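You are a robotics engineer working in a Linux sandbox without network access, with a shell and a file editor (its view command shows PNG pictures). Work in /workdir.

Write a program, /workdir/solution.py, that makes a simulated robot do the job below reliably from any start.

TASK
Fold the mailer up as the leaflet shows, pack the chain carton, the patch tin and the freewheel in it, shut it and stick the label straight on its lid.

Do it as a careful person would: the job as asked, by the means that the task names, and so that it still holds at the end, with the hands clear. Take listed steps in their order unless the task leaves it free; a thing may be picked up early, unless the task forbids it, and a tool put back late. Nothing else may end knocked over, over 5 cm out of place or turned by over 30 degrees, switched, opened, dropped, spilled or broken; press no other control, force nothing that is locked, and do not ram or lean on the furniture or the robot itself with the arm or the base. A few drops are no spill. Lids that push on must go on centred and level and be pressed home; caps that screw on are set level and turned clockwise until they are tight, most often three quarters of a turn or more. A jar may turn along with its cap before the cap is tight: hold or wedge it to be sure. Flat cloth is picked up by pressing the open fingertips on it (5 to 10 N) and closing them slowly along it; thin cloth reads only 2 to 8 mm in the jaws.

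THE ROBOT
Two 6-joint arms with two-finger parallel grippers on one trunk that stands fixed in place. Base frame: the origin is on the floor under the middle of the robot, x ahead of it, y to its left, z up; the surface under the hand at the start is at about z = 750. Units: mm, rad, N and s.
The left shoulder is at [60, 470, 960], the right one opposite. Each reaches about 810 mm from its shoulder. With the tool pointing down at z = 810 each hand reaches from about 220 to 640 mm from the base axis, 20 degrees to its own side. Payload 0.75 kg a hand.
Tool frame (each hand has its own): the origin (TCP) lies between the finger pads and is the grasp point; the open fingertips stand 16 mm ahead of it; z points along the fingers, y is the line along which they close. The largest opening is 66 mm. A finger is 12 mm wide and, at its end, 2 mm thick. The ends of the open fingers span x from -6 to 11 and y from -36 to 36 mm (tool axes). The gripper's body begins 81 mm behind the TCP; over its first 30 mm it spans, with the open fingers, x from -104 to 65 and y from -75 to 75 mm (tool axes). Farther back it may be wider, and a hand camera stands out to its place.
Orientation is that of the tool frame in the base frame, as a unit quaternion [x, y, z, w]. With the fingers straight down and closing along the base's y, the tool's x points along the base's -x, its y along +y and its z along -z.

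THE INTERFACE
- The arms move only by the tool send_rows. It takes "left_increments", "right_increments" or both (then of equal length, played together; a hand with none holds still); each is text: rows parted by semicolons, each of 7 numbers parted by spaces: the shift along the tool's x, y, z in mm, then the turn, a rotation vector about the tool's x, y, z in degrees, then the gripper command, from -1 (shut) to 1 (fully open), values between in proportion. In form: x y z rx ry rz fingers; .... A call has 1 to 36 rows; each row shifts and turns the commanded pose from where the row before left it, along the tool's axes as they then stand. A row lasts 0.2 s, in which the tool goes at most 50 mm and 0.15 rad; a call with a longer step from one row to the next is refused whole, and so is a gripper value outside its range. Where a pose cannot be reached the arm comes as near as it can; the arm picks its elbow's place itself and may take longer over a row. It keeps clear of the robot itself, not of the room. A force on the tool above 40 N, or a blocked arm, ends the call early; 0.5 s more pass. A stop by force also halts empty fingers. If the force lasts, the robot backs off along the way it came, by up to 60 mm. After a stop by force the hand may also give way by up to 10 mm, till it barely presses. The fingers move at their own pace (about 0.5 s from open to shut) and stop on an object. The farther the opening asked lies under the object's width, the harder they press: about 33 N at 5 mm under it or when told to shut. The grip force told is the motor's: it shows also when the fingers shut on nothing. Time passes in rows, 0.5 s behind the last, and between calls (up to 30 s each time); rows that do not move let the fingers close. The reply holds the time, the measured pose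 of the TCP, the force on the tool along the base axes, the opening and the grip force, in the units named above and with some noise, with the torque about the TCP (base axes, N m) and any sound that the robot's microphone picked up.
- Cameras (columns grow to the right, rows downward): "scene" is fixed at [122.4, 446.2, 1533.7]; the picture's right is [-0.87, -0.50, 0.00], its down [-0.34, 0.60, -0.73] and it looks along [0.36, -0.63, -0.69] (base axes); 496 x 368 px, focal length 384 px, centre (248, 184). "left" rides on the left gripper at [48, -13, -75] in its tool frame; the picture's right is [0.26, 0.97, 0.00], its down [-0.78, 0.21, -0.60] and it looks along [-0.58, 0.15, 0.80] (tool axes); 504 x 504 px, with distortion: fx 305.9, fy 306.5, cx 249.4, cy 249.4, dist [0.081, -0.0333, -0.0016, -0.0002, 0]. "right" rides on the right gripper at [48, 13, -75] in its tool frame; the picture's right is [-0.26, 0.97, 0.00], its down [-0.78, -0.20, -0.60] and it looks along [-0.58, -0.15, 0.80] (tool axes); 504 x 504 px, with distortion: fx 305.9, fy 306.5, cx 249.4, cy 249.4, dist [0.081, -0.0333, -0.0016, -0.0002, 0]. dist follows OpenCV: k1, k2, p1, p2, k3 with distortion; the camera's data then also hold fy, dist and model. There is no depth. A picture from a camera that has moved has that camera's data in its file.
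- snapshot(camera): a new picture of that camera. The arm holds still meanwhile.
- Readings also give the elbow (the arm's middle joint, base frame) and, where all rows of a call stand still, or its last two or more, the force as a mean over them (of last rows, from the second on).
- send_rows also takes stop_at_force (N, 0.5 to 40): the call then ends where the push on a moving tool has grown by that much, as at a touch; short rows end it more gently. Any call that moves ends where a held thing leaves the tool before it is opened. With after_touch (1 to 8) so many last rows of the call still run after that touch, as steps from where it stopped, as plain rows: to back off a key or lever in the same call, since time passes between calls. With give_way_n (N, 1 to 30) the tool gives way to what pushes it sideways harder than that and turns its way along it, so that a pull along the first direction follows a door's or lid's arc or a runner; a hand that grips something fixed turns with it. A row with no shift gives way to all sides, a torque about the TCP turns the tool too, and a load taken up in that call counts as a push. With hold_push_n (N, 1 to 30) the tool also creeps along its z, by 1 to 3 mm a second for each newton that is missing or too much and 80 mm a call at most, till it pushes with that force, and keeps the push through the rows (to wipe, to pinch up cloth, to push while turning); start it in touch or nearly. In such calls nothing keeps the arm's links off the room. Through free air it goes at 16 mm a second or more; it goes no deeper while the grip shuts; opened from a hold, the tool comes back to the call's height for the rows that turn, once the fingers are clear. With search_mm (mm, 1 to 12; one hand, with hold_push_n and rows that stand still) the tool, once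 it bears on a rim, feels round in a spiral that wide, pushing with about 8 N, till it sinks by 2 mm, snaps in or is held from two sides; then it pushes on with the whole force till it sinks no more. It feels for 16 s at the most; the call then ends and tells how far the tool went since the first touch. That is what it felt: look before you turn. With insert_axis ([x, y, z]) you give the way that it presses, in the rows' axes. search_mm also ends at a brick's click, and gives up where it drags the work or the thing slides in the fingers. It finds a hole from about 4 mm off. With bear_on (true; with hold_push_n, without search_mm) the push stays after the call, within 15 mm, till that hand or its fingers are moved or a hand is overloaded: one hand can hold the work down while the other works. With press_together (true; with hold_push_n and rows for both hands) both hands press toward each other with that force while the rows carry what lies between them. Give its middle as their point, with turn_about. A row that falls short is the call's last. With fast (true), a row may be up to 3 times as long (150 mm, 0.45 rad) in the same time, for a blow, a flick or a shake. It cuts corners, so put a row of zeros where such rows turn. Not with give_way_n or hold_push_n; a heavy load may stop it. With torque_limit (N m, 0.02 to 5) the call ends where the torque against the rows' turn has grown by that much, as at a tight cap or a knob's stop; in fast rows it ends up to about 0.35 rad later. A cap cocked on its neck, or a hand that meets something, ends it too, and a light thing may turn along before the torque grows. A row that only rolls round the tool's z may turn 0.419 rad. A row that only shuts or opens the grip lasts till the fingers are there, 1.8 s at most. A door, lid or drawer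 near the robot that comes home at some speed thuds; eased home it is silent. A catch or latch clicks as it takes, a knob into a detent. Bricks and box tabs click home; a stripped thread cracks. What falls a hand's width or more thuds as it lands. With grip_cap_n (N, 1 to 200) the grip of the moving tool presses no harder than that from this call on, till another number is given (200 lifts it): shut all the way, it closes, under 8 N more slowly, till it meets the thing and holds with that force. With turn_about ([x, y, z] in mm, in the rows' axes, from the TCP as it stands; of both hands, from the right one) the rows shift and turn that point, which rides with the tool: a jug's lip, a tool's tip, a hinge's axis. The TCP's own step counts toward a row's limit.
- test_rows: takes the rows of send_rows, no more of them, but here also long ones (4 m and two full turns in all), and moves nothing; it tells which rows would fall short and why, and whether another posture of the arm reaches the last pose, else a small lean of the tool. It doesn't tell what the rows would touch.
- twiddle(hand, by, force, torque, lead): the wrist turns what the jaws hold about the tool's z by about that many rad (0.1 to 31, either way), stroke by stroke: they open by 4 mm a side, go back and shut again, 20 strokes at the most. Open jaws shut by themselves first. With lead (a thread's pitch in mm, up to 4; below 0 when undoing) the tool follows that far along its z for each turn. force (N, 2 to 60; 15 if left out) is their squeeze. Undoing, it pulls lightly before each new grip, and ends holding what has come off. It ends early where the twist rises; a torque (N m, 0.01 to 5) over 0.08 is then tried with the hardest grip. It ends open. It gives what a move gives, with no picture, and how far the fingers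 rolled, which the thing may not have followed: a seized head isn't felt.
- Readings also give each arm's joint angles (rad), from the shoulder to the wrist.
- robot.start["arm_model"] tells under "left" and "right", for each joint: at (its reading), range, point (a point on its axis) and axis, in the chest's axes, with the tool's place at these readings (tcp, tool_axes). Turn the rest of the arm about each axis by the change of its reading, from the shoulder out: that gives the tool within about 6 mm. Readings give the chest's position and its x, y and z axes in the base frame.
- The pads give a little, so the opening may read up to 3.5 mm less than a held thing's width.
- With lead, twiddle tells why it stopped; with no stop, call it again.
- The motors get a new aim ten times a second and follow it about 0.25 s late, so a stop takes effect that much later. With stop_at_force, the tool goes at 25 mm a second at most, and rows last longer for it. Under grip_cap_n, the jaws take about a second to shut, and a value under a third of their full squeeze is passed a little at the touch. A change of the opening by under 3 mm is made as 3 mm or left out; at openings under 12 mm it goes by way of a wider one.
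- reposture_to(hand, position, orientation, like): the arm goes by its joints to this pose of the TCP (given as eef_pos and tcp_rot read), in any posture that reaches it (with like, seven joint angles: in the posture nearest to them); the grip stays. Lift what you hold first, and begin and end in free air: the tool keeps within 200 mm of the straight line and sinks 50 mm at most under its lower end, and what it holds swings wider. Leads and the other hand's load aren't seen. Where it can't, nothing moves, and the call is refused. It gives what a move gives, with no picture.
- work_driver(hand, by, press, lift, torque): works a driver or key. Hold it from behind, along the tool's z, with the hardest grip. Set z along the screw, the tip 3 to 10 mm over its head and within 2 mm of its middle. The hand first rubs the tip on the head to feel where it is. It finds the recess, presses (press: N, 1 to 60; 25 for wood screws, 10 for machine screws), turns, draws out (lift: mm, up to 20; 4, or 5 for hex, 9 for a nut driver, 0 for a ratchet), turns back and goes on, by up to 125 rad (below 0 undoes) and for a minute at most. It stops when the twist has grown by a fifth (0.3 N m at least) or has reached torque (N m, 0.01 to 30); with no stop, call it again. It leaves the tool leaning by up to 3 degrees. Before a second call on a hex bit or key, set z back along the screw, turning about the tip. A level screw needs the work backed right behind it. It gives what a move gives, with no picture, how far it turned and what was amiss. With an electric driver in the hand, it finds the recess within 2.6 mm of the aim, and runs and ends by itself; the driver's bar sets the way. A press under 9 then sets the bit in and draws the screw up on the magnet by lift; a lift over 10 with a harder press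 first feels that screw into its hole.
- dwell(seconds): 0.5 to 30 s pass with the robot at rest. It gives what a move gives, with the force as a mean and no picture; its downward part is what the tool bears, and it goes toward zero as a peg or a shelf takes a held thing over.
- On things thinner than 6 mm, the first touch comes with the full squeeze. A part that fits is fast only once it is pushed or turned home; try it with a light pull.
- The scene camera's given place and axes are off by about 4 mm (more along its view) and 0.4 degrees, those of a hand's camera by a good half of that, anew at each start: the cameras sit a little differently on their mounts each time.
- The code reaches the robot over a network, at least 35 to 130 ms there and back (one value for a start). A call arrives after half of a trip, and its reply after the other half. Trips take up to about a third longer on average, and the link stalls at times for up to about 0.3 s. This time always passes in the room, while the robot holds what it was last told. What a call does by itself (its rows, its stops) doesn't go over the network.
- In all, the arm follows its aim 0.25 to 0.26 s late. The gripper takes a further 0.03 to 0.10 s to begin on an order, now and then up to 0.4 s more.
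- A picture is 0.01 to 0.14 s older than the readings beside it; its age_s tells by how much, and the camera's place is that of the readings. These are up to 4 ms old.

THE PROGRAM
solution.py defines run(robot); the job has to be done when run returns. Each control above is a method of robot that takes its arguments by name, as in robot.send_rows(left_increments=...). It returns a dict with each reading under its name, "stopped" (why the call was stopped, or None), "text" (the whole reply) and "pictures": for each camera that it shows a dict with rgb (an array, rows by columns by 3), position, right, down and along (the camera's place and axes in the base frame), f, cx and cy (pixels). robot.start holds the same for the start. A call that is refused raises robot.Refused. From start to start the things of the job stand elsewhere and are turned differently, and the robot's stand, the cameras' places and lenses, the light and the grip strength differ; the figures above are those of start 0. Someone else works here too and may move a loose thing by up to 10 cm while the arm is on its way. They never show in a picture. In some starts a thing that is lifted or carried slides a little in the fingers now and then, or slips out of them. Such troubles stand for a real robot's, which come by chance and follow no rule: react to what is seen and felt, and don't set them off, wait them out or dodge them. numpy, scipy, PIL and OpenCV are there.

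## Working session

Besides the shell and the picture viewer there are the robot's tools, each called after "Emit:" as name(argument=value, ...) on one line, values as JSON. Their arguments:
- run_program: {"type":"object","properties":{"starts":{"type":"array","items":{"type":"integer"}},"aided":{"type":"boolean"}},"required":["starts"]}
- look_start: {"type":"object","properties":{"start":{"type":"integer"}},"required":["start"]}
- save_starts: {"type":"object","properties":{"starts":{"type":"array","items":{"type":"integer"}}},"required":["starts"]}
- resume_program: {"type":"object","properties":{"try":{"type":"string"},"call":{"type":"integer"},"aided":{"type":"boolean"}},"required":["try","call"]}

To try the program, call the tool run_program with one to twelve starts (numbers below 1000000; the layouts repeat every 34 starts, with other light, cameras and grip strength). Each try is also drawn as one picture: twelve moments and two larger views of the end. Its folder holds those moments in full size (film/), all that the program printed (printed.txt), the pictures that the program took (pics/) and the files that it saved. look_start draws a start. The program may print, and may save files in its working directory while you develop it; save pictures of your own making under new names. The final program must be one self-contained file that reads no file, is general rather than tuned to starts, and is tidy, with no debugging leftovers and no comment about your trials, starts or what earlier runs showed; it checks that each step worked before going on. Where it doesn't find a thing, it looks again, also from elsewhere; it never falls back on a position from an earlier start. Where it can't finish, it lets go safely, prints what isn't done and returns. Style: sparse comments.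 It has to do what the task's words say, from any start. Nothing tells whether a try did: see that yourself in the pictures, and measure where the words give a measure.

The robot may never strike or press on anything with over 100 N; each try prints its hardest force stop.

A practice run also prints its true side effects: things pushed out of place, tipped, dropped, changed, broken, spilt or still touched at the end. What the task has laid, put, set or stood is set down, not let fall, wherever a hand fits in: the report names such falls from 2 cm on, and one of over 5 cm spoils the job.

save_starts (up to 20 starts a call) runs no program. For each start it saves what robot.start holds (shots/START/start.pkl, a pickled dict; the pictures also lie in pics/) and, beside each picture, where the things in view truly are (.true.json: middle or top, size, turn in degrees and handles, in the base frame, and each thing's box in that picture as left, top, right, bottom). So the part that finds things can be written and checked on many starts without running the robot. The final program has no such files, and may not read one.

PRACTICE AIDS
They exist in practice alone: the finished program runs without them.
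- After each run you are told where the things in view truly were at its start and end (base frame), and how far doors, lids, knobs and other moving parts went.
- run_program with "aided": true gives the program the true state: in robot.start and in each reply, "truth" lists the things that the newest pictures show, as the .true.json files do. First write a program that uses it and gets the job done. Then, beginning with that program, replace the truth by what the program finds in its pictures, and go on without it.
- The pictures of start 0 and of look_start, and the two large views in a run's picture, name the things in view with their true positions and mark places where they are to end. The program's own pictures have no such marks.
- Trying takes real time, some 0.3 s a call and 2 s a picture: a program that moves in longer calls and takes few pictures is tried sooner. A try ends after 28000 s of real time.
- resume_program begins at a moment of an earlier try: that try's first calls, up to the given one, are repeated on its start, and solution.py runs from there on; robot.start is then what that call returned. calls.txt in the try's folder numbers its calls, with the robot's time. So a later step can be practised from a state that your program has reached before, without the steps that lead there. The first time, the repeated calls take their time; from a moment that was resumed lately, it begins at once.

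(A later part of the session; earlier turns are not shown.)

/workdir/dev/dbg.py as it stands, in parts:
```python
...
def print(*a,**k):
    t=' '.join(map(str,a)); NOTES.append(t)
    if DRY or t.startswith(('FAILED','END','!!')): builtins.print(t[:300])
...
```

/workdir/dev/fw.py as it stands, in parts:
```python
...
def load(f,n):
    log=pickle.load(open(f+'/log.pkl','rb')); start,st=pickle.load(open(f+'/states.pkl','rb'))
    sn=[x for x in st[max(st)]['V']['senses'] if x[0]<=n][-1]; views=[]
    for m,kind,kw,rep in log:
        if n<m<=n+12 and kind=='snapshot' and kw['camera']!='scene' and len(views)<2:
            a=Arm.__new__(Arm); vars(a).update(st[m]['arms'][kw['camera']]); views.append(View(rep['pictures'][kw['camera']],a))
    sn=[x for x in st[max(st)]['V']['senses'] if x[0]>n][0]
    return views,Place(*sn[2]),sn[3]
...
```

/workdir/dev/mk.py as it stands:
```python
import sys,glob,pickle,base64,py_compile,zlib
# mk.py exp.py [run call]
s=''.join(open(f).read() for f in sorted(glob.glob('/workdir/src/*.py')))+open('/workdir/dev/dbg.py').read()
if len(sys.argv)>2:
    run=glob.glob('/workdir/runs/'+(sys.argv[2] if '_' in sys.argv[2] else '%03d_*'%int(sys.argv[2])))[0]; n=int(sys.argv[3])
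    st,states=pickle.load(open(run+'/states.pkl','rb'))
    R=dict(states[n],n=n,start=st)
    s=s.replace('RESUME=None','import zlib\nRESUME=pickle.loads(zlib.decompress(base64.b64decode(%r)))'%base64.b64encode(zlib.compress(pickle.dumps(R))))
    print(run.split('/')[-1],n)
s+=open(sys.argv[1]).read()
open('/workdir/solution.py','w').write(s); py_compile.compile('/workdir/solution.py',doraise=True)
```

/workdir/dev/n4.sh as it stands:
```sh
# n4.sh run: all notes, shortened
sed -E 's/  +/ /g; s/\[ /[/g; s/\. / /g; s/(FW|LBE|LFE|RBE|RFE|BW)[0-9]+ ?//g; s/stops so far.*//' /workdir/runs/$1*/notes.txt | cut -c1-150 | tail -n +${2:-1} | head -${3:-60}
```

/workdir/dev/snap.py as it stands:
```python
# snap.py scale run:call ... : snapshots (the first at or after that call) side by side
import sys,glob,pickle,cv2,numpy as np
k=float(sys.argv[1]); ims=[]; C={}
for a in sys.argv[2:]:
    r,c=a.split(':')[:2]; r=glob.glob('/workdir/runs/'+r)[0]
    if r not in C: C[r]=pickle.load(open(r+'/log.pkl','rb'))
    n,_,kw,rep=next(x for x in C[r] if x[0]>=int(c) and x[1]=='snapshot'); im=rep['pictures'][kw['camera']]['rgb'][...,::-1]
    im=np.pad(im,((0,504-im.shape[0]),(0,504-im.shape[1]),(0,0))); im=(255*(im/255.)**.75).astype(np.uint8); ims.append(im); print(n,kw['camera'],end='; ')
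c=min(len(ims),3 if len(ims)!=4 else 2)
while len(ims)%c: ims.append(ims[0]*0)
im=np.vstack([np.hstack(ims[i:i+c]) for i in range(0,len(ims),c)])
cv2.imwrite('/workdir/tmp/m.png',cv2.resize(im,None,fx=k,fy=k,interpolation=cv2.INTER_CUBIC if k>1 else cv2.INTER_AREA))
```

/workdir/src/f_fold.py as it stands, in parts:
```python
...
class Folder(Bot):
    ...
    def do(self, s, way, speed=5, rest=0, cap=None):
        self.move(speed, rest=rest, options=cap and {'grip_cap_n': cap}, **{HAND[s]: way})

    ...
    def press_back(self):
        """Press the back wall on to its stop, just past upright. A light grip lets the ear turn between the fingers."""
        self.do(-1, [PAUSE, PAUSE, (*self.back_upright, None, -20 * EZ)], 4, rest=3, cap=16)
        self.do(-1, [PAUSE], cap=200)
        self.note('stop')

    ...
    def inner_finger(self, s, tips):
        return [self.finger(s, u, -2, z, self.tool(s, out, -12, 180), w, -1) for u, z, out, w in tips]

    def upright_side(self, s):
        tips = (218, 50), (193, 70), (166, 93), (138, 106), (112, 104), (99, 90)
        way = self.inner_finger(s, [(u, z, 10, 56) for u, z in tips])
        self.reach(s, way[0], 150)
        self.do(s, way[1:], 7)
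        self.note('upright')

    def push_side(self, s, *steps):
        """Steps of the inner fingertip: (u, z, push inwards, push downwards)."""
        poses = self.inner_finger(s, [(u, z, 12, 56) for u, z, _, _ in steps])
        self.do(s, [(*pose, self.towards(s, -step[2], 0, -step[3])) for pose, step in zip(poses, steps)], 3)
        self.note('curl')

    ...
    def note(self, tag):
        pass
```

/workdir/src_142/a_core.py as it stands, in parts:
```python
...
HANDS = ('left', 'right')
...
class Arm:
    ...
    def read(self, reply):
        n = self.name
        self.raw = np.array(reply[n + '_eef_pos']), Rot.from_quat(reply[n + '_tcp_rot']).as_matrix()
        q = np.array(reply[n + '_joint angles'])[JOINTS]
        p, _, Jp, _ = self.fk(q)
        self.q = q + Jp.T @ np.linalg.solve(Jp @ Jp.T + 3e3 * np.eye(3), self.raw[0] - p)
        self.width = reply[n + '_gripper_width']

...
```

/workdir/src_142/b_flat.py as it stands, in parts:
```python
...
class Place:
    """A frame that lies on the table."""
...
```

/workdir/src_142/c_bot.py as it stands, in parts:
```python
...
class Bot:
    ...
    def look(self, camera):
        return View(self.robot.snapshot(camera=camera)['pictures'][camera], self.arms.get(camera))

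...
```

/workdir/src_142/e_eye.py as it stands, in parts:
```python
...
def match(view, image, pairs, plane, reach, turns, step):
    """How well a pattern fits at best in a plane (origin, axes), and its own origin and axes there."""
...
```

View /workdir/runs/144_start339/film.png

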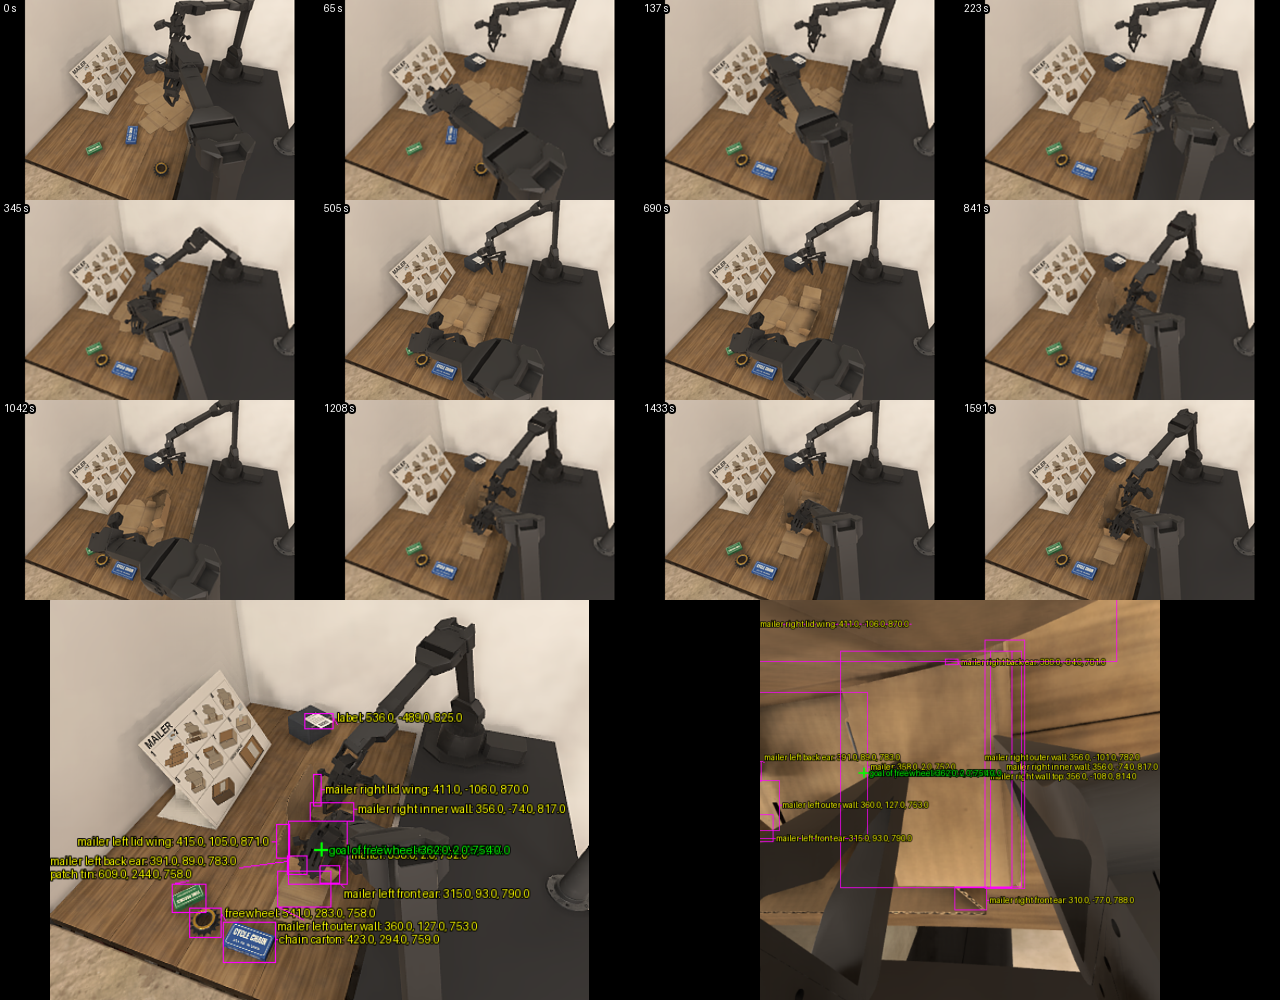

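```bash
cd /workdir && cat > dev/curlstat.py <<'E'
import glob,re,sys
for f in sorted(sum((glob.glob('runs/%s/notes.txt'%a) for a in sys.argv[2:]),[])):
    L=open(f,errors='ignore').read().split('\n'); s=sys.argv[1]; S=s.upper()
    idx=[i for i,l in enumerate(L) if re.match(r'\d+ upright '+s,l)]
    for i in idx:
        o=f.split('/')[1].replace('_start',':')+' '; ne=0
        for l in L[i:i+40]:
            m=re.match(r'\d+ (\w+) [lr] \[(.*?)\] e\[(.*?)\] F\[(.*?)\] w(\d+)',l)
            if l.startswith('!!'): o+='!!'; break
            if not m: continue
            g=lambda k:(re.search(S+k+r'(-?\d+)',l) or [0,'?'])[1]
            e=[float(x) for x in m[3].split()]
            if m[1]=='eased': ne+=1; continue
            if m[1] in('curl','inside','squeezed'): o+='%s%s[%+.0f %+.0f T%s I%s b%s]%s '%('e%d '%ne if ne else '',m[1][0],e[0]*(1 if s=='r' else -1),e[2],g('WT'),g('IW'),g('BE'),'w'+m[5] if m[1]=='squeezed' else ''); ne=0
            if m[1]=='squeezed': break
        print(o)
E
python dev/curlstat.py r '123_*' '132_*' '137_*' '144_*'
```

```text
123:254 c[-4 +6 T17 I65 b102] c[-2 +2 T56 I75 b102] i[+1 -1 T69 I74 b93] c[-2 +2 T70 I73 b92] s[-0 +1 T69 I105 b90]w14 
123:256 c[-1 +3 T64 I11 b102] c[+0 +1 T99 I10 b102] i[-0 +4 T98 I23 b101] c[-3 +3 T99 I36 b96] s[-1 +4 T75 I96 b90]w16 
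123:257 c[-3 +7 T15 I52 b102] c[-2 +3 T61 I54 b102] i[-2 +3 T76 I53 b96] c[-4 +4 T87 I52 b93] s[-2 +4 T73 I99 b90]w15 
123:258 c[-1 +4 T58 I12 b102] c[-0 +1 T98 I8 b102] i[-1 +5 T97 I22 b101] c[-2 +4 T99 I37 b96] s[+0 +0 T70 I108 b90]w14 
123:259 c[-5 +5 T37 I36 b102] c[-2 +1 T87 I29 b102] i[-3 +5 T86 I36 b102] c[-4 +4 T98 I39 b92] s[-2 +3 T76 I94 b90]w16 
123:260 c[-4 +4 T22 I63 b102] c[-2 +1 T59 I64 b102] i[-0 -1 T77 I59 b94] c[-3 +2 T81 I58 b93] s[-2 +2 T74 I97 b90]w16 
123:261 c[-4 +3 T49 I24 b102] c[-3 +4 T76 I23 b103] i[-3 +13 T74 I29 b106] c[-4 +0 T72 I18 b89] c[-2 +1 T77 I30 b90] i[-2 +2 T78 I55 b91] c[-3 +2 T77 I57 b90] s[+0 +0 T70 I107 b90]w12 
123:262 c[-2 +7 T16 I51 b102] c[-3 +5 T50 I56 b102] i[-0 +3 T74 I54 b97] c[-2 +4 T80 I58 b94] s[-1 +5 T74 I98 b90]w15 
123:263 c[-2 +3 T47 I37 b102] c[-1 -1 T88 I29 b102] i[+0 -1 T98 I33 b92] c[-3 +3 T98 I36 b92] s[+0 +0 T69 I109 b90]w14 
123:264 c[-2 +7 T16 I57 b102] c[-1 +3 T17 I105 b102] i[+0 +1 T13 I120 b94] c[-2 +2 T12 I126 b94] s[+0 +0 T45 I126 b90]w15 
123:265 c[-1 -4 T? I? b102] c[+2 -6 T? I? b102] i[+4 -5 T? I? b102] c[-0 -0 T? I? b102] s[+2 -1 T? I? b102]w14 
123:266 c[-3 +0 T74 I36 b101] c[-1 +4 T80 I34 b101] i[-2 +14 T76 I38 b136] c[-1 -1 T78 I30 b102] c[-0 +4 T76 I37 b102] i[-4 +13 T73 I40 b108] c[-2 -2 T75 I29 b102] c[+0 -0 T76 I36 b102] i[-6 +9 T68 I48 b102] c[-1 -1 T67 I32 b89] !!
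123:266 c[-2 -1 T78 I37 b89] c[-2 +5 T71 I44 b89] i[-4 +13 T59 I57 b103] c[-0 -2 T72 I41 b97] c[+0 +3 T65 I51 b97] i[-2 +12 T56 I60 b105] c[-2 +2 T66 I40 b101] c[-0 +1 T58 I58 b101] i[-7 +11 T50 I67 b102] c[-4 +9 T88 I20 b100] !!
123:266 c[-1 -3 T66 I42 b99] c[+4 -4 T71 I46 b99] i[+4 -2 T85 I52 b99] c[+1 +2 T95 I55 b99] s[+0 +0 T114 I58 b102]w14 
132:256 c[-4 +4 T37 I35 b102] e1 c[-2 +3 T82 I33 b102] i[-2 +4 T88 I38 b96] c[-1 +5 T98 I38 b90] s[-1 +6 T77 I94 b89]w17 
132:257 c[-4 +4 T27 I42 b102] e1 c[-7 +2 T75 I38 b102] i[-4 +0 T96 I37 b93] c[-4 +4 T98 I39 b91] s[+0 +0 T69 I109 b90]w14 
132:262 c[-2 +3 T36 I30 b101] e1 c[-5 +1 T88 I26 b101] i[-4 +4 T90 I31 b101] c[-3 +3 T98 I39 b91] s[-2 +3 T73 I99 b90]w15 
132:264 c[-8 +2 T46 I20 b102] e1 c[-6 +3 T92 I19 b102] i[-5 +6 T90 I31 b100] c[-4 +4 T98 I45 b94] s[+0 +0 T70 I108 b90]w15 
132:265 c[-1 +3 T31 I38 b102] e1 c[-3 +1 T87 I33 b102] i[-2 +0 T98 I36 b93] c[-2 +2 T98 I43 b91] s[-3 +4 T83 I84 b89]w19 
132:266 c[-4 +5 T35 I29 b102] e4 c[-4 +0 T94 I24 b102] i[-3 +4 T99 I28 b98] c[-3 +4 T99 I41 b95] s[-2 +6 T76 I95 b89]w16 
132:267 c[-1 +3 T41 I24 b102] e1 c[-2 +2 T92 I20 b102] i[-2 +4 T94 I25 b101] c[-2 +5 T99 I35 b96] s[-0 +5 T74 I98 b90]w15 
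132:268 c[-5 +2 T56 I12 b102] e1 c[-6 +3 T97 I9 b102] i[-6 +6 T94 I22 b100] c[-4 +4 T98 I38 b93] s[+0 +0 T80 I99 b90]w14 
132:269 c[-5 +1 T50 I24 b102] e1 c[-5 +4 T72 I37 b100] i[-3 +2 T73 I60 b95] c[-1 +1 T72 I72 b89] s[-0 -1 T67 I108 b90]w14 
132:270 c[-2 +2 T40 I35 b102] e1 c[-4 -0 T90 I30 b101] i[-2 +0 T98 I35 b91] c[-2 +2 T98 I43 b90] s[-0 +3 T73 I100 b90]w15 
132:271 c[-4 +4 T48 I12 b102] e1 c[-5 +3 T97 I10 b102] i[-5 +6 T94 I22 b100] c[-4 +4 T98 I41 b91] s[+0 +0 T71 I104 b90]w13 
132:278 c[-3 +1 T44 I30 b102] e1 c[-4 +1 T90 I26 b102] i[-4 +1 T97 I31 b93] c[-4 +2 T98 I41 b91] s[-1 +2 T75 I97 b90]w16 
137:310 c[-4 +3 T41 I28 b102] e1 c[-6 +1 T94 I23 b102] i[-5 +3 T98 I30 b95] c[-4 +4 T98 I43 b92] s[-3 +4 T75 I96 b89]w16 
137:311 c[-2 +2 T43 I30 b102] e1 c[-4 +1 T93 I23 b102] i[-4 +1 T99 I29 b96] c[-3 +4 T99 I40 b94] s[-2 +5 T75 I96 b89]w16 
137:312 c[-5 +6 T40 I14 b102] e1 c[-4 +4 T96 I10 b101] i[-4 +8 T94 I22 b100] c[-2 +4 T99 I44 b93] s[-3 +6 T76 I95 b89]w16 
144:319 c[-4 +4 T34 I29 b101] e1 c[-5 +1 T90 I24 b101] i[-6 +4 T92 I30 b100] c[-4 +4 T99 I37 b94] s[-3 +5 T79 I90 b89]w17 
144:330 c[-2 +3 T36 I31 b102] e1 c[-5 +1 T89 I24 b102] i[-5 +4 T91 I31 b101] c[-4 +4 T99 I37 b94] s[-4 +5 T79 I90 b89]w17 
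144:331 c[-1 +3 T48 I12 b102] e1 c[-5 +3 T98 I10 b101] i[-4 +3 T99 I27 b96] c[-2 +2 T99 I43 b94] s[+0 +0 T69 I109 b90]w14 
144:332 c[-4 +3 T30 I37 b102] e1 c[-3 +1 T87 I30 b102] i[-2 +2 T96 I33 b92] c[-2 +4 T98 I42 b91] s[-3 +4 T77 I93 b89]w16 
144:333 c[-5 +4 T19 I51 b102] e1 c[-5 +2 T69 I50 b102] i[-4 +2 T77 I54 b94] c[-2 +2 T90 I53 b89] s[+0 +0 T80 I100 b90]w14 
144:334 c[-2 +2 T40 I29 b102] e1 c[-5 +1 T91 I24 b102] i[-4 +2 T98 I30 b96] c[-3 +3 T98 I41 b94] s[+0 +0 T70 I109 b90]w14 
144:335 c[-2 +3 T26 I43 b102] e1 c[-3 +1 T82 I37 b102] i[-2 +2 T94 I38 b94] c[-3 +3 T98 I42 b91] s[-2 +4 T76 I94 b89]w16 
144:336 c[-6 +4 T21 I52 b101] e1 c[-5 +4 T65 I50 b101] i[-4 +3 T78 I50 b94] c[-3 +5 T85 I55 b92] s[-2 +6 T74 I98 b90]w15 
144:337 c[-2 +3 T36 I33 b102] e1 c[-3 +1 T88 I27 b102] i[-2 +2 T98 I30 b96] c[-2 +2 T98 I40 b93] s[+0 +0 T70 I109 b90]w14 
144:338 c[-2 +3 T30 I42 b102] e1 c[-2 +0 T86 I36 b101] i[-1 -0 T98 I37 b91] c[-2 +3 T98 I42 b91] s[+0 +0 T71 I104 b90]w13 
144:339 c[-2 +4 T35 I33 b110] e4 c[-4 +8 T59 I43 b113] i[-5 +6 T50 I76 b109] c[-4 +7 T44 I92 b100] s[-6 +13 T38 I113 b94]w29 
144:340 c[-4 +5 T18 I55 b102] e2 c[-4 +1 T69 I54 b102] i[-3 -0 T84 I53 b98] c[-2 +1 T93 I50 b93] s[-0 +4 T75 I96 b90]w16 
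```

```bash
cd /workdir && python dev/curlstat.py l '132_*' '137_*' '144_*'; echo; awk '$1>=250 && $1<=300 || /!!/' runs/144_start333/notes.txt | sed 's/stops so far.*/ STOP/' | cut -c1-170 | head -24; for s in 334 339 340; do python - <<E
import pickle
for n,k,a,r in pickle.load(open('runs/144_start$s/log.pkl','rb')):
    if r.get('stopped') and 'force' in r['stopped']: print($s,n,list(a),r['stopped'][:70],r['left_force'],r['right_force'])
E
done
```

```text
132:256 c[-6 +3 T? I40 b97] c[-4 -0 T? I39 b97] i[-3 -1 T? I38 b96] c[-3 +2 T? I35 b90] s[+0 +2 T? I96 b90]w16 
132:257 c[-6 +4 T? I18 b92] c[-4 -1 T? I16 b92] i[-3 +2 T? I20 b92] c[-3 +5 T? I29 b90] s[+1 +4 T? I95 b89]w16 
132:262 c[-6 +4 T45 I11 b92] c[-3 +1 T99 I10 b92] i[-3 +4 T100 I22 b91] c[-2 +4 T99 I41 b90] s[-5 +5 T77 I94 b89]w16 
132:264 c[-6 +3 T36 I37 b98] c[-3 -0 T78 I35 b98] i[-1 +0 T92 I35 b94] c[-2 +3 T98 I35 b90] s[-0 +4 T74 I97 b90]w16 
132:265 c[-4 +2 T51 I19 b92] c[-2 -2 T96 I18 b92] i[-2 +0 T99 I23 b92] c[-3 +3 T99 I32 b91] s[-1 +3 T83 I84 b90]w19 
132:266 c[-4 +4 T47 I18 b92] c[-2 +1 T95 I17 b92] i[-2 +4 T100 I22 b92] c[-2 +5 T99 I35 b90] s[-2 +5 T77 I93 b89]w16 
132:267 c[-7 +4 T36 I35 b95] c[-4 +1 T78 I34 b95] i[-2 +1 T94 I32 b95] c[-2 +3 T98 I36 b91] s[-0 +0 T76 I95 b90]w16 
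132:268 c[-6 +4 T52 I11 b92] c[-4 +1 T99 I11 b92] i[-4 +4 T100 I18 b92] c[-3 +5 T99 I34 b90] s[-0 +0 T69 I109 b90]w14 
132:270 c[-9 +5 T? I30 b91] c[-5 +0 T? I26 b91] i[-5 +2 T? I31 b91] c[-4 +5 T? I40 b90] s[-4 +6 T? I97 b89]w15 
132:271 c[-7 +2 T49 I30 b93] c[-3 -1 T85 I29 b93] i[-2 -1 T96 I29 b93] c[-2 +2 T98 I33 b92] s[-0 +0 T69 I108 b90]w12 
132:278 c[-7 +6 T46 I15 b91] c[-5 +2 T94 I13 b91] i[-3 +5 T99 I18 b91] c[-3 +6 T99 I34 b91] s[-4 +7 T78 I92 b89]w17 
137:310 c[-7 +2 T42 I32 b97] c[-4 +0 T85 I31 b97] i[-2 +1 T97 I30 b89] c[-4 +2 T98 I37 b89] s[-2 +5 T76 I95 b89]w16 
137:311 c[-7 +4 T? I17 b91] c[-4 -0 T? I16 b91] i[-4 +1 T? I20 b91] c[-4 +4 T? I29 b90] s[-2 +3 T? I80 b89]w20 
137:312 c[-7 +2 T46 I31 b92] c[-4 +0 T80 I30 b92] i[-1 -2 T96 I30 b92] c[-2 +3 T98 I32 b90] s[+2 +3 T75 I95 b90]w17 
144:319 c[-9 +8 T44 I14 b93] c[-5 +5 T86 I15 b93] i[-4 +5 T98 I16 b93] c[-3 +9 T98 I29 b93] s[-4 +8 T82 I86 b89]w17 
144:330 c[-6 +2 T54 I13 b92] c[-4 -0 T98 I12 b92] i[-4 +3 T100 I19 b91] c[-3 +3 T99 I36 b90] s[-3 +2 T77 I93 b89]w16 
144:331 c[-8 +5 T39 I34 b93] c[-5 +1 T81 I32 b93] i[-2 +0 T95 I30 b93] c[-2 +3 T98 I35 b89] s[+0 +2 T72 I99 b90]w16 
144:332 c[-6 +4 T46 I15 b91] c[-4 +0 T99 I14 b91] i[-4 +3 T100 I23 b91] c[-3 +4 T99 I39 b90] s[-4 +6 T77 I93 b89]w16 
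144:333 c[-6 +3 T54 I15 b92] c[-2 -1 T98 I14 b92] i[-2 +1 T100 I22 b92] c[-0 +2 T99 I36 b91] s[-0 +0 T72 I101 b90]w14 
144:334 c[-5 +2 T55 I13 b94] c[-3 +0 T99 I13 b94] i[-3 +3 T100 I22 b94] c[-3 +3 T99 I36 b92] s[-1 +4 T74 I98 b90]w15 
144:335 c[-6 +4 T45 I19 b91] c[-3 +2 T91 I18 b91] i[-3 +4 T99 I20 b91] c[-5 +6 T99 I32 b91] s[-4 +5 T80 I88 b89]w18 
144:336 c[-9 +8 T42 I15 b91] c[-5 +3 T93 I14 b91] i[-4 +6 T99 I17 b91] c[-4 +7 T99 I35 b90] s[-4 +8 T78 I92 b89]w16 
144:337 c[-7 +3 T49 I16 b92] c[-4 -0 T99 I15 b92] i[-4 +2 T100 I24 b92] c[-4 +3 T99 I39 b91] s[-0 +0 T72 I101 b90]w14 
144:338 c[-6 +4 T32 I42 b94] c[-4 +0 T73 I41 b94] i[-3 +0 T85 I41 b94] c[-3 +3 T92 I38 b92] s[-0 +0 T70 I105 b90]w13 
144:340 c[-5 +3 T40 I34 b92] c[-2 -0 T86 I32 b92] i[-1 -0 T98 I32 b92] c[-2 +3 T98 I38 b91] s[-2 +3 T83 I84 b89]w19 

250 squeezed r [87.2 -0.4 21.5] e[0. 0. 0.] F[ 4 -2  0] w14 [347 -23 752 y-88 t0] LBE85 LFE90 RBE90 RFE90 RIW100 ROW90 RWT80 stopped in row 9 (right hand): the held thing
251 low r [85.6 -3.5 16.2] e[-2.4  0.5  2.2] F[1 0 1] w8 [347 -23 752 y-88 t0] LBE86 LFE90 RBE90 RFE90 RIW100 ROW90 RWT81 heard: click, click
252 low r [85.2 -3.7 13.4] e[-2.8  0.3  3.4] F[-1  0 10] w8 [347 -23 752 y-88 t0] LBE86 LFE90 RBE90 RFE90 RIW99 ROW90 RWT82 
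255 push r [85.  -2.8 22.8] e[-3.   1.2  4.8] F[-5  5 19] w9 [348 -22 752 y-88 t0] LBE85 LFE90 RBE90 RFE90 RIW98 ROW90 RWT82 
258 push r [90.2 -4.8 65.2] e[ 2.2 -0.8 -2.8] F[-4  5 26] w0 [347 -23 752 y-88 t0] LBE85 LFE90 RBE90 RFE90 RIW97 ROW90 RWT83 
!! 261 roll_right_side (): stopped in row 11 (right hand): the force on the tool passed its limit at 40 N (the readings are from after the stop); the commanded pose is no
272 == t790 v4 s0.21 err [-0.1  0.   0. ] RT-8 RI+8 | [341 -14 751 y-94 t0] RBE90 RFE90 RIW85 ROW90 RWT94  STOP
277 == t805 v1 s0.17 err [-1.1  2.  -0.5] RT-8 RI+7 | [341 -13 752 y-94 t0] BW88 FW88 LFE90 RBE90 RFE90 RIW86 ROW90 RWT94  STOP
280 closed l [-196.6  -15.1    3.7] e[-1.  -0.   0.4] F[-12  -7   9] w48 [340 -14 751 y-94 t0] FW88 RBE90 RFE90 RIW86 ROW90 RWT94  STOP
281 pried l [-178.4  -14.5   51.1] e[0.5 0.5 2.8] F[-2  1 -3] w33 [341 -15 751 y-94 t0] FW88 LFE90 LIW19 LOW3 LWT31 RBE90 RFE90 RIW86 ROW90 RWT94  STOP
283 side l [-202.   -15.4   18. ] e[ 0.2 -0.4  0.7] F[2 4 3] w58 [340 -15 752 y-94 t0] FW88 LIW5 LWT11 RBE90 RFE90 RIW86 ROW90 RWT94  STOP
284 swung l [-130.6  -14.9  117.6] e[-2.4  0.1 -0.9] F[-4 -3 -4] w58 [340 -15 752 y-94 t1] FW88 LIW14 LOW37 LWT26 RBE90 RFE90 RIW86 ROW90 RWT94  STOP
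285 under l [-123.6  -15.7   40.5] e[-0.9 -0.1 -2.2] F[ 4  7 -4] w58 [340 -15 752 y-94 t0] LBE92 LFE90 LIW7 LOW23 LWT14 RBE90 RFE90 RIW86 ROW90 RWT94  STOP
286 side l [-61.2 -14.9  61.2] e[-4.9  1.7 -3.8] F[-13  -4   3] w59 [340 -15 752 y-94 t0] LBE92 LFE90 LIW6 LOW90 LWT12 RBE90 RFE90 RIW86 ROW90 RWT94  STOP
294 == t854 v2 s0.13 err [-0.1 -1.   0.3] RT-8 RI+7 | [340 -15 751 y-94 t0] BW88 FW88 LFE90 LIW6 RBE90 RIW86 ROW90 RWT94  STOP
296 upright l [-128.6   -1.2   84.9] e[-2.   0.3 -0.2] F[-8 -5  2] w56 [340 -15 751 y-94 t0] LBE92 LFE90 LIW8 LOW81 LWT16 RBE90 RIW86 ROW90 RWT94  STOP
298 curl l [-98.4  -2.5  70.9] e[ 6.  -1.1  2.7] F[-7 -4  6] w56 [340 -16 751 y-94 t0] LBE92 LFE90 LIW15 LOW90 LWT54 RBE90 RIW86 ROW90 RWT94  STOP
299 curl l [-94.9  -3.2  52.6] e[ 1.5 -1.8 -0.6] F[-7 -4  5] w56 [340 -16 751 y-94 t0] LBE92 LFE90 LIW14 LOW90 LWT98 RBE90 RIW86 ROW90 RWT94  STOP
300 inside l [-93.8  -2.5  48.5] e[ 1.8 -1.   1.3] F[-6 -4  6] w56 [340 -16 751 y-94 t0] LBE92 LFE90 LIW22 LOW90 LWT100 RBE90 RIW86 ROW90 RWT94  STOP
334 153 ['left_increments'] stopped in row 5 (right hand): the force on the tool passed its limit  [-0.3, -0.1, -0.5] [-1.3, -2.0, 1.0]
339 182 ['seconds'] stopped (right hand): the force on the tool passed its limit at 40 N ( [1.4, -2.0, 3.2] [-2.1, -1.4, -0.5]
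339 350 ['right_increments'] stopped in row 4 (right hand): the force on the tool passed its limit  [1.5, -0.8, 0.3] [3.0, 4.3, 3.1]
339 511 ['right_increments'] stopped in row 4 (right hand): the force on the tool passed its limit  [2.1, 0.2, 0.1] [3.5, 3.4, 5.2]
339 552 ['right_increments'] stopped in row 4 (right hand): the force on the tool passed its limit  [-2.1, 4.5, 1.2] [4.0, 4.1, 5.7]
340 182 ['left_increments'] stopped in row 1 (right hand): the force on the tool passed its limit  [0.9, -4.0, 0.3] [1.8, 1.0, 0.7]
```

```bash
cd /workdir && awk '$1>=340 && $1<1000 || /!!/' runs/144_start339/notes.txt | grep -av '^cal\|^ *tab' | sed 's/stops so far.*//; s/ LFE[0-9]*//' | cut -c1-150 | awk '!/ low /' | head -90; grep -ah ' == .*ROW[3-6]' runs/144_*/notes.txt | grep -a -v 'BW8\|BW9' | grep -ao 'FW[0-9]*' | tr '\n' ' ';  grep -ah ' over l' runs/144_*/notes.txt | grep -ao 'FW[0-9]*' | tr '\n' ' '
```

```text
341 push r [93.7 -9.8 10.3] e[ 5.7 -5.8 -7.7] F[ 7 -5 18] w10 [367 -31 758 y-85 t4] LBE83 RBE90 RFE90 RIW119 ROW90 RWT61 
344 push r [ 96.3 -14.7  45.1] e[  8.3 -10.7 -22.9] F[-3  1  7] w9 [362 -31 761 y-87 t6] LBE83 RBE90 RFE90 RIW119 ROW90 RWT60 
347 regained r [69.6  6.9 60.8] e[-5.7  5.7 16.7] F[ 16 -11  23] w46 [371 -14 753 y-86 t1] LBE89 RBE90 RFE158 RIW111 ROW81 
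349 curl r [80.4  5.2 59.1] e[-9.5  6.9 21.9] F[-5  2 14] w55 [364 -25 753 y-86 t1] LBE85 RBE90 RFE154 RIW93 ROW79 RWT20 
!! 350 roll_right_side (): stopped in row 4 (right hand): the force on the tool passed its limit at 40 N (the readings are from after the stop); the c
361 == t1013 v4 s0.10 err [-18.5  -3.8  -0.5] RO+37 RT+53 RI+34 | [368 -23 790 y-83 t42] LBE86 RBE90 RFE93 RIW73 ROW53 RWT18 
369 == t1059 v2 s0.15 err [-2.5 -2.3 -0.7] F+5 RT+54 RI+34 | [353 -27 751 y-83 t0] BW42 FW70 LBE86 RIW73 RWT18 
385 == t1105 v2 s0.15 err [-2.4 -1.8 -0.7] RF+15 RO+9 RT+56 RI+38 | [355 -35 752 y-88 t0] LBE86 RBE90 RFE75 RIW70 ROW41 RWT16 
385 centred r [224.5 -18.1 154.9] e[ 2.1 -3.   0.3] F[ 2 -4  2] w66 [355 -35 752 y-88 t0] LBE86 RBE90 RFE75 RIW70 ROW41 RWT16 
389 pinched l [-92.3  69.9  46.7] e[-1.3  2.9 -0.4] F[-13 -11   1] w2 [355 -35 751 y-88 t0] BW41 FW70 LBE88 RBE90 RFE75 RIW94 ROW32 RWT23 
390 turned l [-92.2  32.8  41.4] e[-1.2  2.7  1.2] F[3 3 1] w2 [354 -35 751 y-88 t0] BW88 FW70 LBE88 RBE90 RFE75 RIW93 ROW33 
392 stop l [-91.9  29.5  38.1] e[-0.9  3.3  0.9] F[ 2  3 24] w2 [354 -35 751 y-88 t0] BW92 FW70 LBE88 RBE90 RFE75 RIW93 ROW34 
393 eased l [-92.2  31.3  39.4] e[-0.3 -1.5 -0.9] F[-2 -2  0] w2 [354 -35 751 y-88 t0] BW89 FW70 LBE87 RBE90 RFE75 RIW93 ROW34 
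400 == t1144 v2 s0.15 err [-1.4  0.2  0.8] F+6 LID+6 LB-5 RI+34 | [356 -35 753 y-88 t1] BW87 FW70 LBE88 RIW74 
402 stop l [-94.3  30.   37.4] e[-4.   3.4  0.2] F[-1  2 23] w2 [357 -34 751 y-86 t0] BW92 FW70 LBE87 RIW74 
403 eased l [-93.8  30.6  37.9] e[ 0.5 -0.6 -0.4] F[-1 -2  2] w2 [357 -34 751 y-86 t0] BW91 FW70 LBE87 RIW74 
405 regained r [67.9  8.3 58.5] e[-7.5  7.  14.4] F[ 9 -8 19] w57 [360 -29 752 y-87 t0] LBE89 RBE90 RFE87 RIW85 ROW84 RWT-13 
407 curl r [86.3  3.8 48.9] e[0.1 0.2 0.1] F[ 1 -1  0] w53 [359 -30 753 y-88 t1] LBE89 RBE90 RFE87 RIW74 ROW67 RWT-3 
409 squeezed r [88.5 -0.8 22.5] e[1.5 3.2 3.5] F[-6  6 -1] w41 [357 -29 752 y-88 t0] LBE89 RBE90 RFE87 RIW72 ROW69 RWT3 
421 regained r [76.6  4.  45.7] e[1.3 2.8 1.6] F[ 7 -5  2] w39 [359 -28 752 y-88 t0] LBE89 RBE90 RFE88 RIW50 ROW82 RWT-6 
423 curl r [90.2 -2.  37.6] e[ 0.3 -0.3  0.4] F[-3  3 -3] w54 [358 -28 753 y-88 t1] LBE90 RBE90 RFE88 RIW60 ROW60 RWT-2 
425 squeezed r [88.4  0.1 22.2] e[1.4 4.1 3.2] F[-6  6 -2] w41 [357 -28 752 y-88 t0] LBE90 RBE90 RFE88 RIW73 ROW67 RWT3 
436 regained r [75.1  3.5 45.8] e[-0.3  2.3  1.7] F[ 8 -5  1] w40 [359 -28 752 y-87 t0] LBE89 RBE90 RFE88 RIW51 ROW83 RWT-6 
438 curl r [89.1 -1.4 38.2] e[-0.7  0.3  1. ] F[-5  4 -4] w54 [358 -29 753 y-88 t1] LBE89 RBE90 RFE88 RIW59 ROW61 RWT-2 
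440 squeezed r [88.3 -0.2 22.9] e[1.3 3.8 3.9] F[-5  5 -2] w41 [357 -29 752 y-88 t0] LBE89 RBE90 RFE88 RIW72 ROW68 RWT3 
!! 449 roll_right_side (): the tabs do not click
460 == t1284 v4 s0.12 err [-16.8  -3.2  -1. ] F+8 RO+37 RT+70 RI+42 | [362 -33 790 y-82 t43] FW68 RBE90 RFE88 RIW66 ROW52 
468 == t1332 v2 s0.14 err [-2.8 -2.2 -1.5] F+8 RT+70 RI+42 | [347 -36 751 y-82 t0] BW42 FW68 LBE88 RIW66 
488 == t1387 v4 s0.15 err [ 0.1 -1.8  0. ] RF+15 RT+68 RI+35 | [355 -31 752 y-90 t0] RBE90 RFE75 RIW72 ROW41 RWT3 
488 centred r [226.1 -11.1 157.1] e[-0.6  1.7  2.5] F[ 2 -8  0] w66 [355 -31 752 y-90 t0] RBE90 RFE75 RIW72 ROW41 RWT3 
492 pinched l [-91.4  65.1  49.5] e[-0.4  0.9  1.9] F[-9 -8  3] w2 [355 -31 751 y-90 t0] BW42 FW68 LBE90 RBE90 RFE75 RIW104 ROW15 RWT12 
493 turned l [-91.4  29.5  41.6] e[-0.4  0.3  2. ] F[6 2 1] w2 [356 -31 751 y-90 t0] BW86 FW68 LBE89 RBE90 RFE75 ROW15 
495 stop l [-92.8  25.2  37.6] e[-1.7 -0.7  0.5] F[ 4  3 12] w2 [356 -31 751 y-90 t0] BW92 FW68 LBE88 RBE90 RFE75 ROW15 
496 eased l [-93.   28.1  40.2] e[-0.3 -0.4  0. ] F[ 1 -1 -1] w2 [355 -31 751 y-90 t0] BW87 FW68 LBE87 RBE90 RFE75 ROW15 
503 == t1428 v2 s0.11 err [-0.9  1.2  2. ] F+8 RI+35 | [357 -30 753 y-90 t1] BW86 FW68 LBE88 RIW73 
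505 stop l [-94.   27.7  36.8] e[-3.9 -0.5 -0.2] F[ 1 -1 24] w2 [358 -28 751 y-89 t0] BW92 FW68 LBE88 RIW73 
506 eased l [-94.5  28.5  38.4] e[-0.5 -0.5  0.5] F[-3 -2  1] w2 [358 -28 752 y-88 t0] BW90 FW68 LBE88 RIW73 
508 regained r [72.5  9.4 66.7] e[-2.9  8.2 22.6] F[ 17 -13  26] w42 [367 -12 752 y-90 t1] LBE96 RBE117 RFE125 RIW34 ROW60 RWT80 
510 curl r [80.3  9.6 67.1] e[-9.5 11.3 29.9] F[-2  3 17] w54 [366 -14 752 y-90 t1] LBE94 RBE102 RFE113 RIW63 ROW55 RWT54 
!! 511 roll_right_side (): stopped in row 4 (right hand): the force on the tool passed its limit at 40 N (the readings are from after the stop); the c
522 == t1475 v4 s0.10 err [-18.4  -3.8   0. ] F+9 LB-9 RB-11 RO-18 RT+32 RI+42 | [374 -15 790 y-88 t42] FW67 LBE93 RBE102 RFE93 RIW66 ROW40 RWT40 
530 == t1520 v2 s0.11 err [-5.4 -0.3 -1.7] F+9 RT+32 RI+42 | [360 -17 751 y-88 t0] BW42 FW67 LBE93 RIW66 RWT40 
535 pinched l [-92.7  65.4  47. ] e[-1.6  1.2 -0.6] F[12 12  0] w2 [360 -17 751 y-88 t0] BW42 FW67 LBE87 RBE102 RFE93 RIW76 ROW35 RWT41 
536 turned l [-93.3  29.5  38.4] e[-2.3  0.3 -1.2] F[9 7 1] w2 [358 -17 751 y-87 t0] FW67 LBE85 RBE102 RFE93 RIW76 ROW35 
538 stop l [-94.1  25.2  34.9] e[-3.  -0.8 -2.2] F[ 2  4 10] w2 [358 -17 751 y-87 t0] BW92 FW67 LBE84 RBE102 RFE93 RIW76 ROW35 
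539 eased l [-93.8  28.   37.2] e[ 0.3 -0.3 -0.3] F[4 1 0] w2 [358 -17 751 y-87 t0] FW67 LBE84 RBE102 RFE93 RIW76 ROW35 
543 == t1563 v1 s0.15 err [-6.4  0.2 -0.7] F+9 LB+11 RT+31 RI+36 | [360 -16 752 y-86 t0] BW87 FW67 LBE85 RIW72 RWT40 
545 stop l [-95.   31.7  34.4] e[-5.5  0.  -2.7] F[ 1  0 23] w2 [362 -15 751 y-85 t0] BW92 FW67 LBE84 RIW72 RWT40 
546 eased l [-95.1  32.1  34.7] e[-0.1 -0.7 -0.5] F[0 0 0] w2 [362 -15 752 y-85 t0] BW91 FW67 LBE84 RIW72 RWT40 
547 eased l [-96.1  32.1  35.2] e[-1.1 -0.8 -3. ] F[3 1 0] w2 [363 -14 752 y-84 t0] BW91 FW67 LBE84 RIW72 RWT40 
549 regained r [70.1 14.3 69.7] e[-5.3 13.  25.6] F[12 -7 24] w40 [359 2 752 y-92 t1] LBE94 RBE102 RFE114 RIW28 ROW73 RWT76 
551 curl r [79.4 11.9 69.8] e[-10.5  13.6  32.6] F[ 0  1 18] w53 [358 2 752 y-91 t1] LBE94 RBE102 RFE88 RIW70 ROW62 RWT41 
!! 552 roll_right_side (): stopped in row 4 (right hand): the force on the tool passed its limit at 40 N (the readings are from after the stop); the c
FW89 FW68 FW67 FW88 FW88 FW88 FW88 FW153 FW85 FW89 FW89 FW89 FW154 FW85 FW89 FW89 FW89 FW152 FW85 FW89 FW89 FW89 FW154 FW85 FW89 FW89 FW89 FW153 FW84 FW89 FW89 FW89 FW152 FW84 FW89 FW89 FW89 FW152 FW85 FW90 FW90 FW90 FW155 FW86 FW89 FW89 FW89 FW156 FW85 FW89 FW89 FW90 FW153 FW84 FW89 FW89 FW89 FW146 FW85 FW152 FW84 FW89 FW89 FW89 
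```

```bash
cd /workdir && cat > dev/e60.py <<'E'
QUIET=()
@guarded
def run(b,robot,V):
    def peek(t):
        b.look('right'); b.note(t,HANDS)
    peek('begin')
    b.box = Place(*b.box.xyt)
    b.upright_side(1); peek('up')
    b.press_back(); peek('pressed')
    s=1
    b.do(s, b.inner_finger(s, [(109, 90, 12, 56), (107, 85, 12, 56)]), 4, rest=1); peek('ready')
    b.push_side(s, (92, 84, 7, 0), (86, 83, 10, 0)); peek('half')
    b.push_side(s, (81, 80, 10, 1), (77, 74, 7, 4)); peek('curled')
    b.look('left'); b.look('scene')
E
python dev/mk.py dev/e60.py 144_start339 266 && sed -n 262,272p runs/144_start339/calls.txt
```

```text
144_start339 266
262 747.1 s send_rows
263 750.7 s send_rows
264 755.3 s send_rows
265 755.4 s snapshot
266 756.3 s snapshot
267 761.7 s send_rows
268 767.0 s send_rows
269 769.4 s send_rows
270 770.2 s send_rows
271 772.0 s send_rows
272 775.0 s send_rows
```

Emit:
resume_program(try="144_start339", call=266, aided=true)

```text
start 339: the program ran to its end; ended at 777 s after 15 calls; force stops 1, the hardest at 40 N; side effects: spares box left back ear is still touched; spares box right inner is still touched; picture: runs/145_start339/film.png
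truly, at the start (base frame, mm): mailer middle [329.0, -145.0, 751.0], turned -118.0 degrees; chain carton middle [473.0, 114.0, 759.0], turned -71.0 degrees; mailer inside top [332.0, -147.0, 753.0], turned -118.0 degrees; patch tin middle [609.0, 244.0, 758.0], turned 51.0 degrees; freewheel middle [275.0, 234.0, 758.0], turned -99.0 degrees; label middle [536.0, -489.0, 825.0], turned -115.0 degrees; mailer left front ear middle [306.0, -3.0, 751.0], turned to -0.0 degrees (shut 90.0, open 0.0); mailer right back ear middle [352.0, -287.0, 751.0], turned to 0.0 degrees (shut 90.0, open 0.0); mailer back wall middle [407.0, -186.0, 751.0], turned to -0.0 degrees (shut 90.0, open 0.0); mailer right outer wall middle [271.0, -255.0, 751.0], turned to -0.0 degrees (shut 90.0, open 0.0); mailer right wall top middle [254.0, -286.0, 751.0], turned to 0.0 degrees (shut 90.0, open 0.0); mailer left inner wall middle [420.0, 27.0, 751.0], turned to 0.0 degrees (shut 90.0, open 0.0); mailer left wall top middle [404.0, -3.0, 751.0], turned to 0.0 degrees (shut 90.0, open 0.0); mailer right lid wing middle [434.0, -319.0, 751.0], turned to 0.0 degrees (shut 90.0, open 0.0); mailer left outer wall middle [387.0, -34.0, 751.0], turned to -0.0 degrees (shut 90.0, open 0.0); mailer lid middle [483.0, -226.0, 751.0], turned to -0.0 degrees (shut 90.0, open 0.0)
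truly, at the end (base frame, mm): mailer middle [355.0, -28.0, 751.0], turned -92.0 degrees; chain carton middle [423.0, 294.0, 759.0], turned 180.0 degrees; mailer inside top [359.0, -28.0, 753.0], turned -92.0 degrees; patch tin middle [609.0, 244.0, 758.0], turned 51.0 degrees; freewheel middle [541.0, 283.0, 758.0], turned -96.0 degrees; label middle [536.0, -489.0, 825.0], turned -115.0 degrees; mailer left back ear middle [388.0, 61.0, 781.0], turned to 89.1 degrees (shut 90.0, open 0.0); mailer right wall top middle [353.0, -118.0, 817.0], turned to 39.2 degrees (shut 90.0, open 0.0); mailer right inner wall middle [354.0, -86.0, 829.0], turned to 32.5 degrees (shut 90.0, open 0.0); mailer right outer wall middle [353.0, -121.0, 783.0], turned to 91.0 degrees (shut 90.0, open 0.0); mailer left front ear middle [316.0, 63.0, 788.0], turned to 89.4 degrees (shut 90.0, open 0.0); mailer left outer wall middle [358.0, 97.0, 752.0], turned to 0.9 degrees (shut 90.0, open 0.0); mailer right front ear middle [311.0, -115.0, 788.0], turned to 95.1 degrees (shut 90.0, open 0.0); mailer right back ear middle [385.0, -109.0, 781.0], turned to 111.8 degrees (shut 90.0, open 0.0); mailer right lid wing middle [412.0, -135.0, 870.0], turned to -4.4 degrees (shut 90.0, open 0.0); mailer left wall top middle [359.0, 132.0, 753.0], turned to 0.3 degrees (shut 90.0, open 0.0)
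truly, parts that move: mailer left front ear turns from 90 (shut) to 0 (open) degrees: -0 at the start, -44.6 to 150.4 on the way, 89.4 at the end; mailer right back ear turns from 90 (shut) to 0 (open) degrees: 0 at the start, -0.1 to 172 on the way, 111.8 at the end; mailer back wall turns from 90 (shut) to 0 (open) degrees: -0 at the start, -0 to 92.4 on the way, 87 at the end; mailer right outer wall turns from 90 (shut) to 0 (open) degrees: -0 at the start, -0 to 96.2 on the way, 91 at the end; mailer right wall top turns from 90 (shut) to 0 (open) degrees: 0 at the start, -0.6 to 39.2 on the way, 39.2 at the end; mailer left inner wall turns from 90 (shut) to 0 (open) degrees: 0 at the start, 0 to 0.1 on the way, -0 at the end; mailer left wall top turns from 90 (shut) to 0 (open) degrees: 0 at the start, -0.1 to 0.4 on the way, 0.3 at the end; mailer right lid wing turns from 90 (shut) to 0 (open) degrees: 0 at the start, -7.6 to 0.8 on the way, -4.4 at the end
END 281 776.7 [355 -28 751 y-92 t0] LBE89 LFE89 RBE112 RFE95 RIW32 RLW-4 ROW91 RWT39
```

```bash
cd /workdir && sed 's/stops so far.*//' runs/145_start339/notes.txt | cut -c1-220; python dev/snap.py 1 145_*:267 145_*:270 145_*:273 145_*:275 145_*:277 145_*:279
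```

```text
267 begin l [-90.8  28.5  39.2] e[-0.3 -1.   0.5] F[ 2  0 -2] w2 r [230.3  -8.9 154.3] e[ 0.3 -0.6 -0.3] F[ 1 -3  1] w66 [357 -30 752 y-91 t0] BW87 FW73 LBE87 LFE89 RIW12 taken
269 upright r [127.3  -0.4  86.3] e[0.8 1.1 1.1] F[ 6 -4  2] w56 [357 -30 752 y-91 t1] LBE87 LFE89 RFE90 RIW16 ROW85 RWT4 
270 up l [-91.1  29.1  40.1] e[-0.6 -0.4  1.4] F[ 2  1 -1] w2 r [127.3  -0.4  86.3] e[0.8 1.1 1.1] F[ 6 -4  2] w56 [357 -30 752 y-91 t1] LBE87 LFE89 RFE90 RIW16 ROW85 RWT4 
272 stop l [-91.1  25.   35.1] e[-2.7 -4.5 -3. ] F[-1 -1 21] w2 [356 -28 751 y-91 t0] LBE89 LFE89 RFE90 RIW16 RLW-5 ROW85 RWT4 
273 pressed l [-91.1  25.   35.1] e[-2.7 -4.5 -3. ] F[-1 -1 21] w2 r [126.3   0.2  86.5] e[-0.3  1.7  1.3] F[ 5 -3  2] w56 [356 -28 751 y-91 t0] LBE89 LFE89 RFE90 RIW16 RLW-5 ROW85 RWT4 
275 ready l [-91.1  25.1  35. ] e[-2.7 -4.5 -3.1] F[-1 -1 22] w2 r [135.5  -1.4  77.5] e[ 1.1 -0.  -1.7] F[ 2 -2  3] w56 [356 -28 751 y-91 t0] LBE89 LFE89 RFE90 RIW14 RLW-5 ROW85 RWT3 
276 curl r [112.   -0.5  79.8] e[-1.4  0.9  2.6] F[14 -5  5] w54 [355 -28 752 y-91 t1] LBE90 LFE89 RBE102 RFE92 RIW26 RLW-8 ROW91 RWT11 
277 half l [-91.3  25.2  34.9] e[-2.9 -4.3 -3.2] F[-4 -3 24] w2 r [112.   -0.5  79.8] e[-1.4  0.9  2.6] F[14 -5  5] w54 [355 -28 752 y-91 t1] LBE90 LFE89 RBE102 RFE92 RIW26 RLW-8 ROW91 RWT12 
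278 curl r [102.9  -0.1  70.8] e[-1.5  1.2  2.6] F[11 -5  8] w55 [355 -28 751 y-92 t0] LBE89 LFE89 RBE112 RFE95 RIW32 RLW-4 ROW91 RWT39 
279 curled l [-91.3  25.7  34.9] e[-2.9 -3.9 -3.1] F[-2 -2 24] w2 r [102.9  -0.1  70.8] e[-1.5  1.2  2.6] F[11 -5  8] w55 [355 -28 751 y-92 t0] LBE89 LFE89 RBE112 RFE95 RIW32 RLW-4 ROW91 RWT39 
END 281 776.7 [355 -28 751 y-92 t0] LBE89 LFE89 RBE112 RFE95 RIW32 RLW-4 ROW91 RWT39
267 right; 270 right; 273 right; 275 right; 277 right; 279 right; 
```

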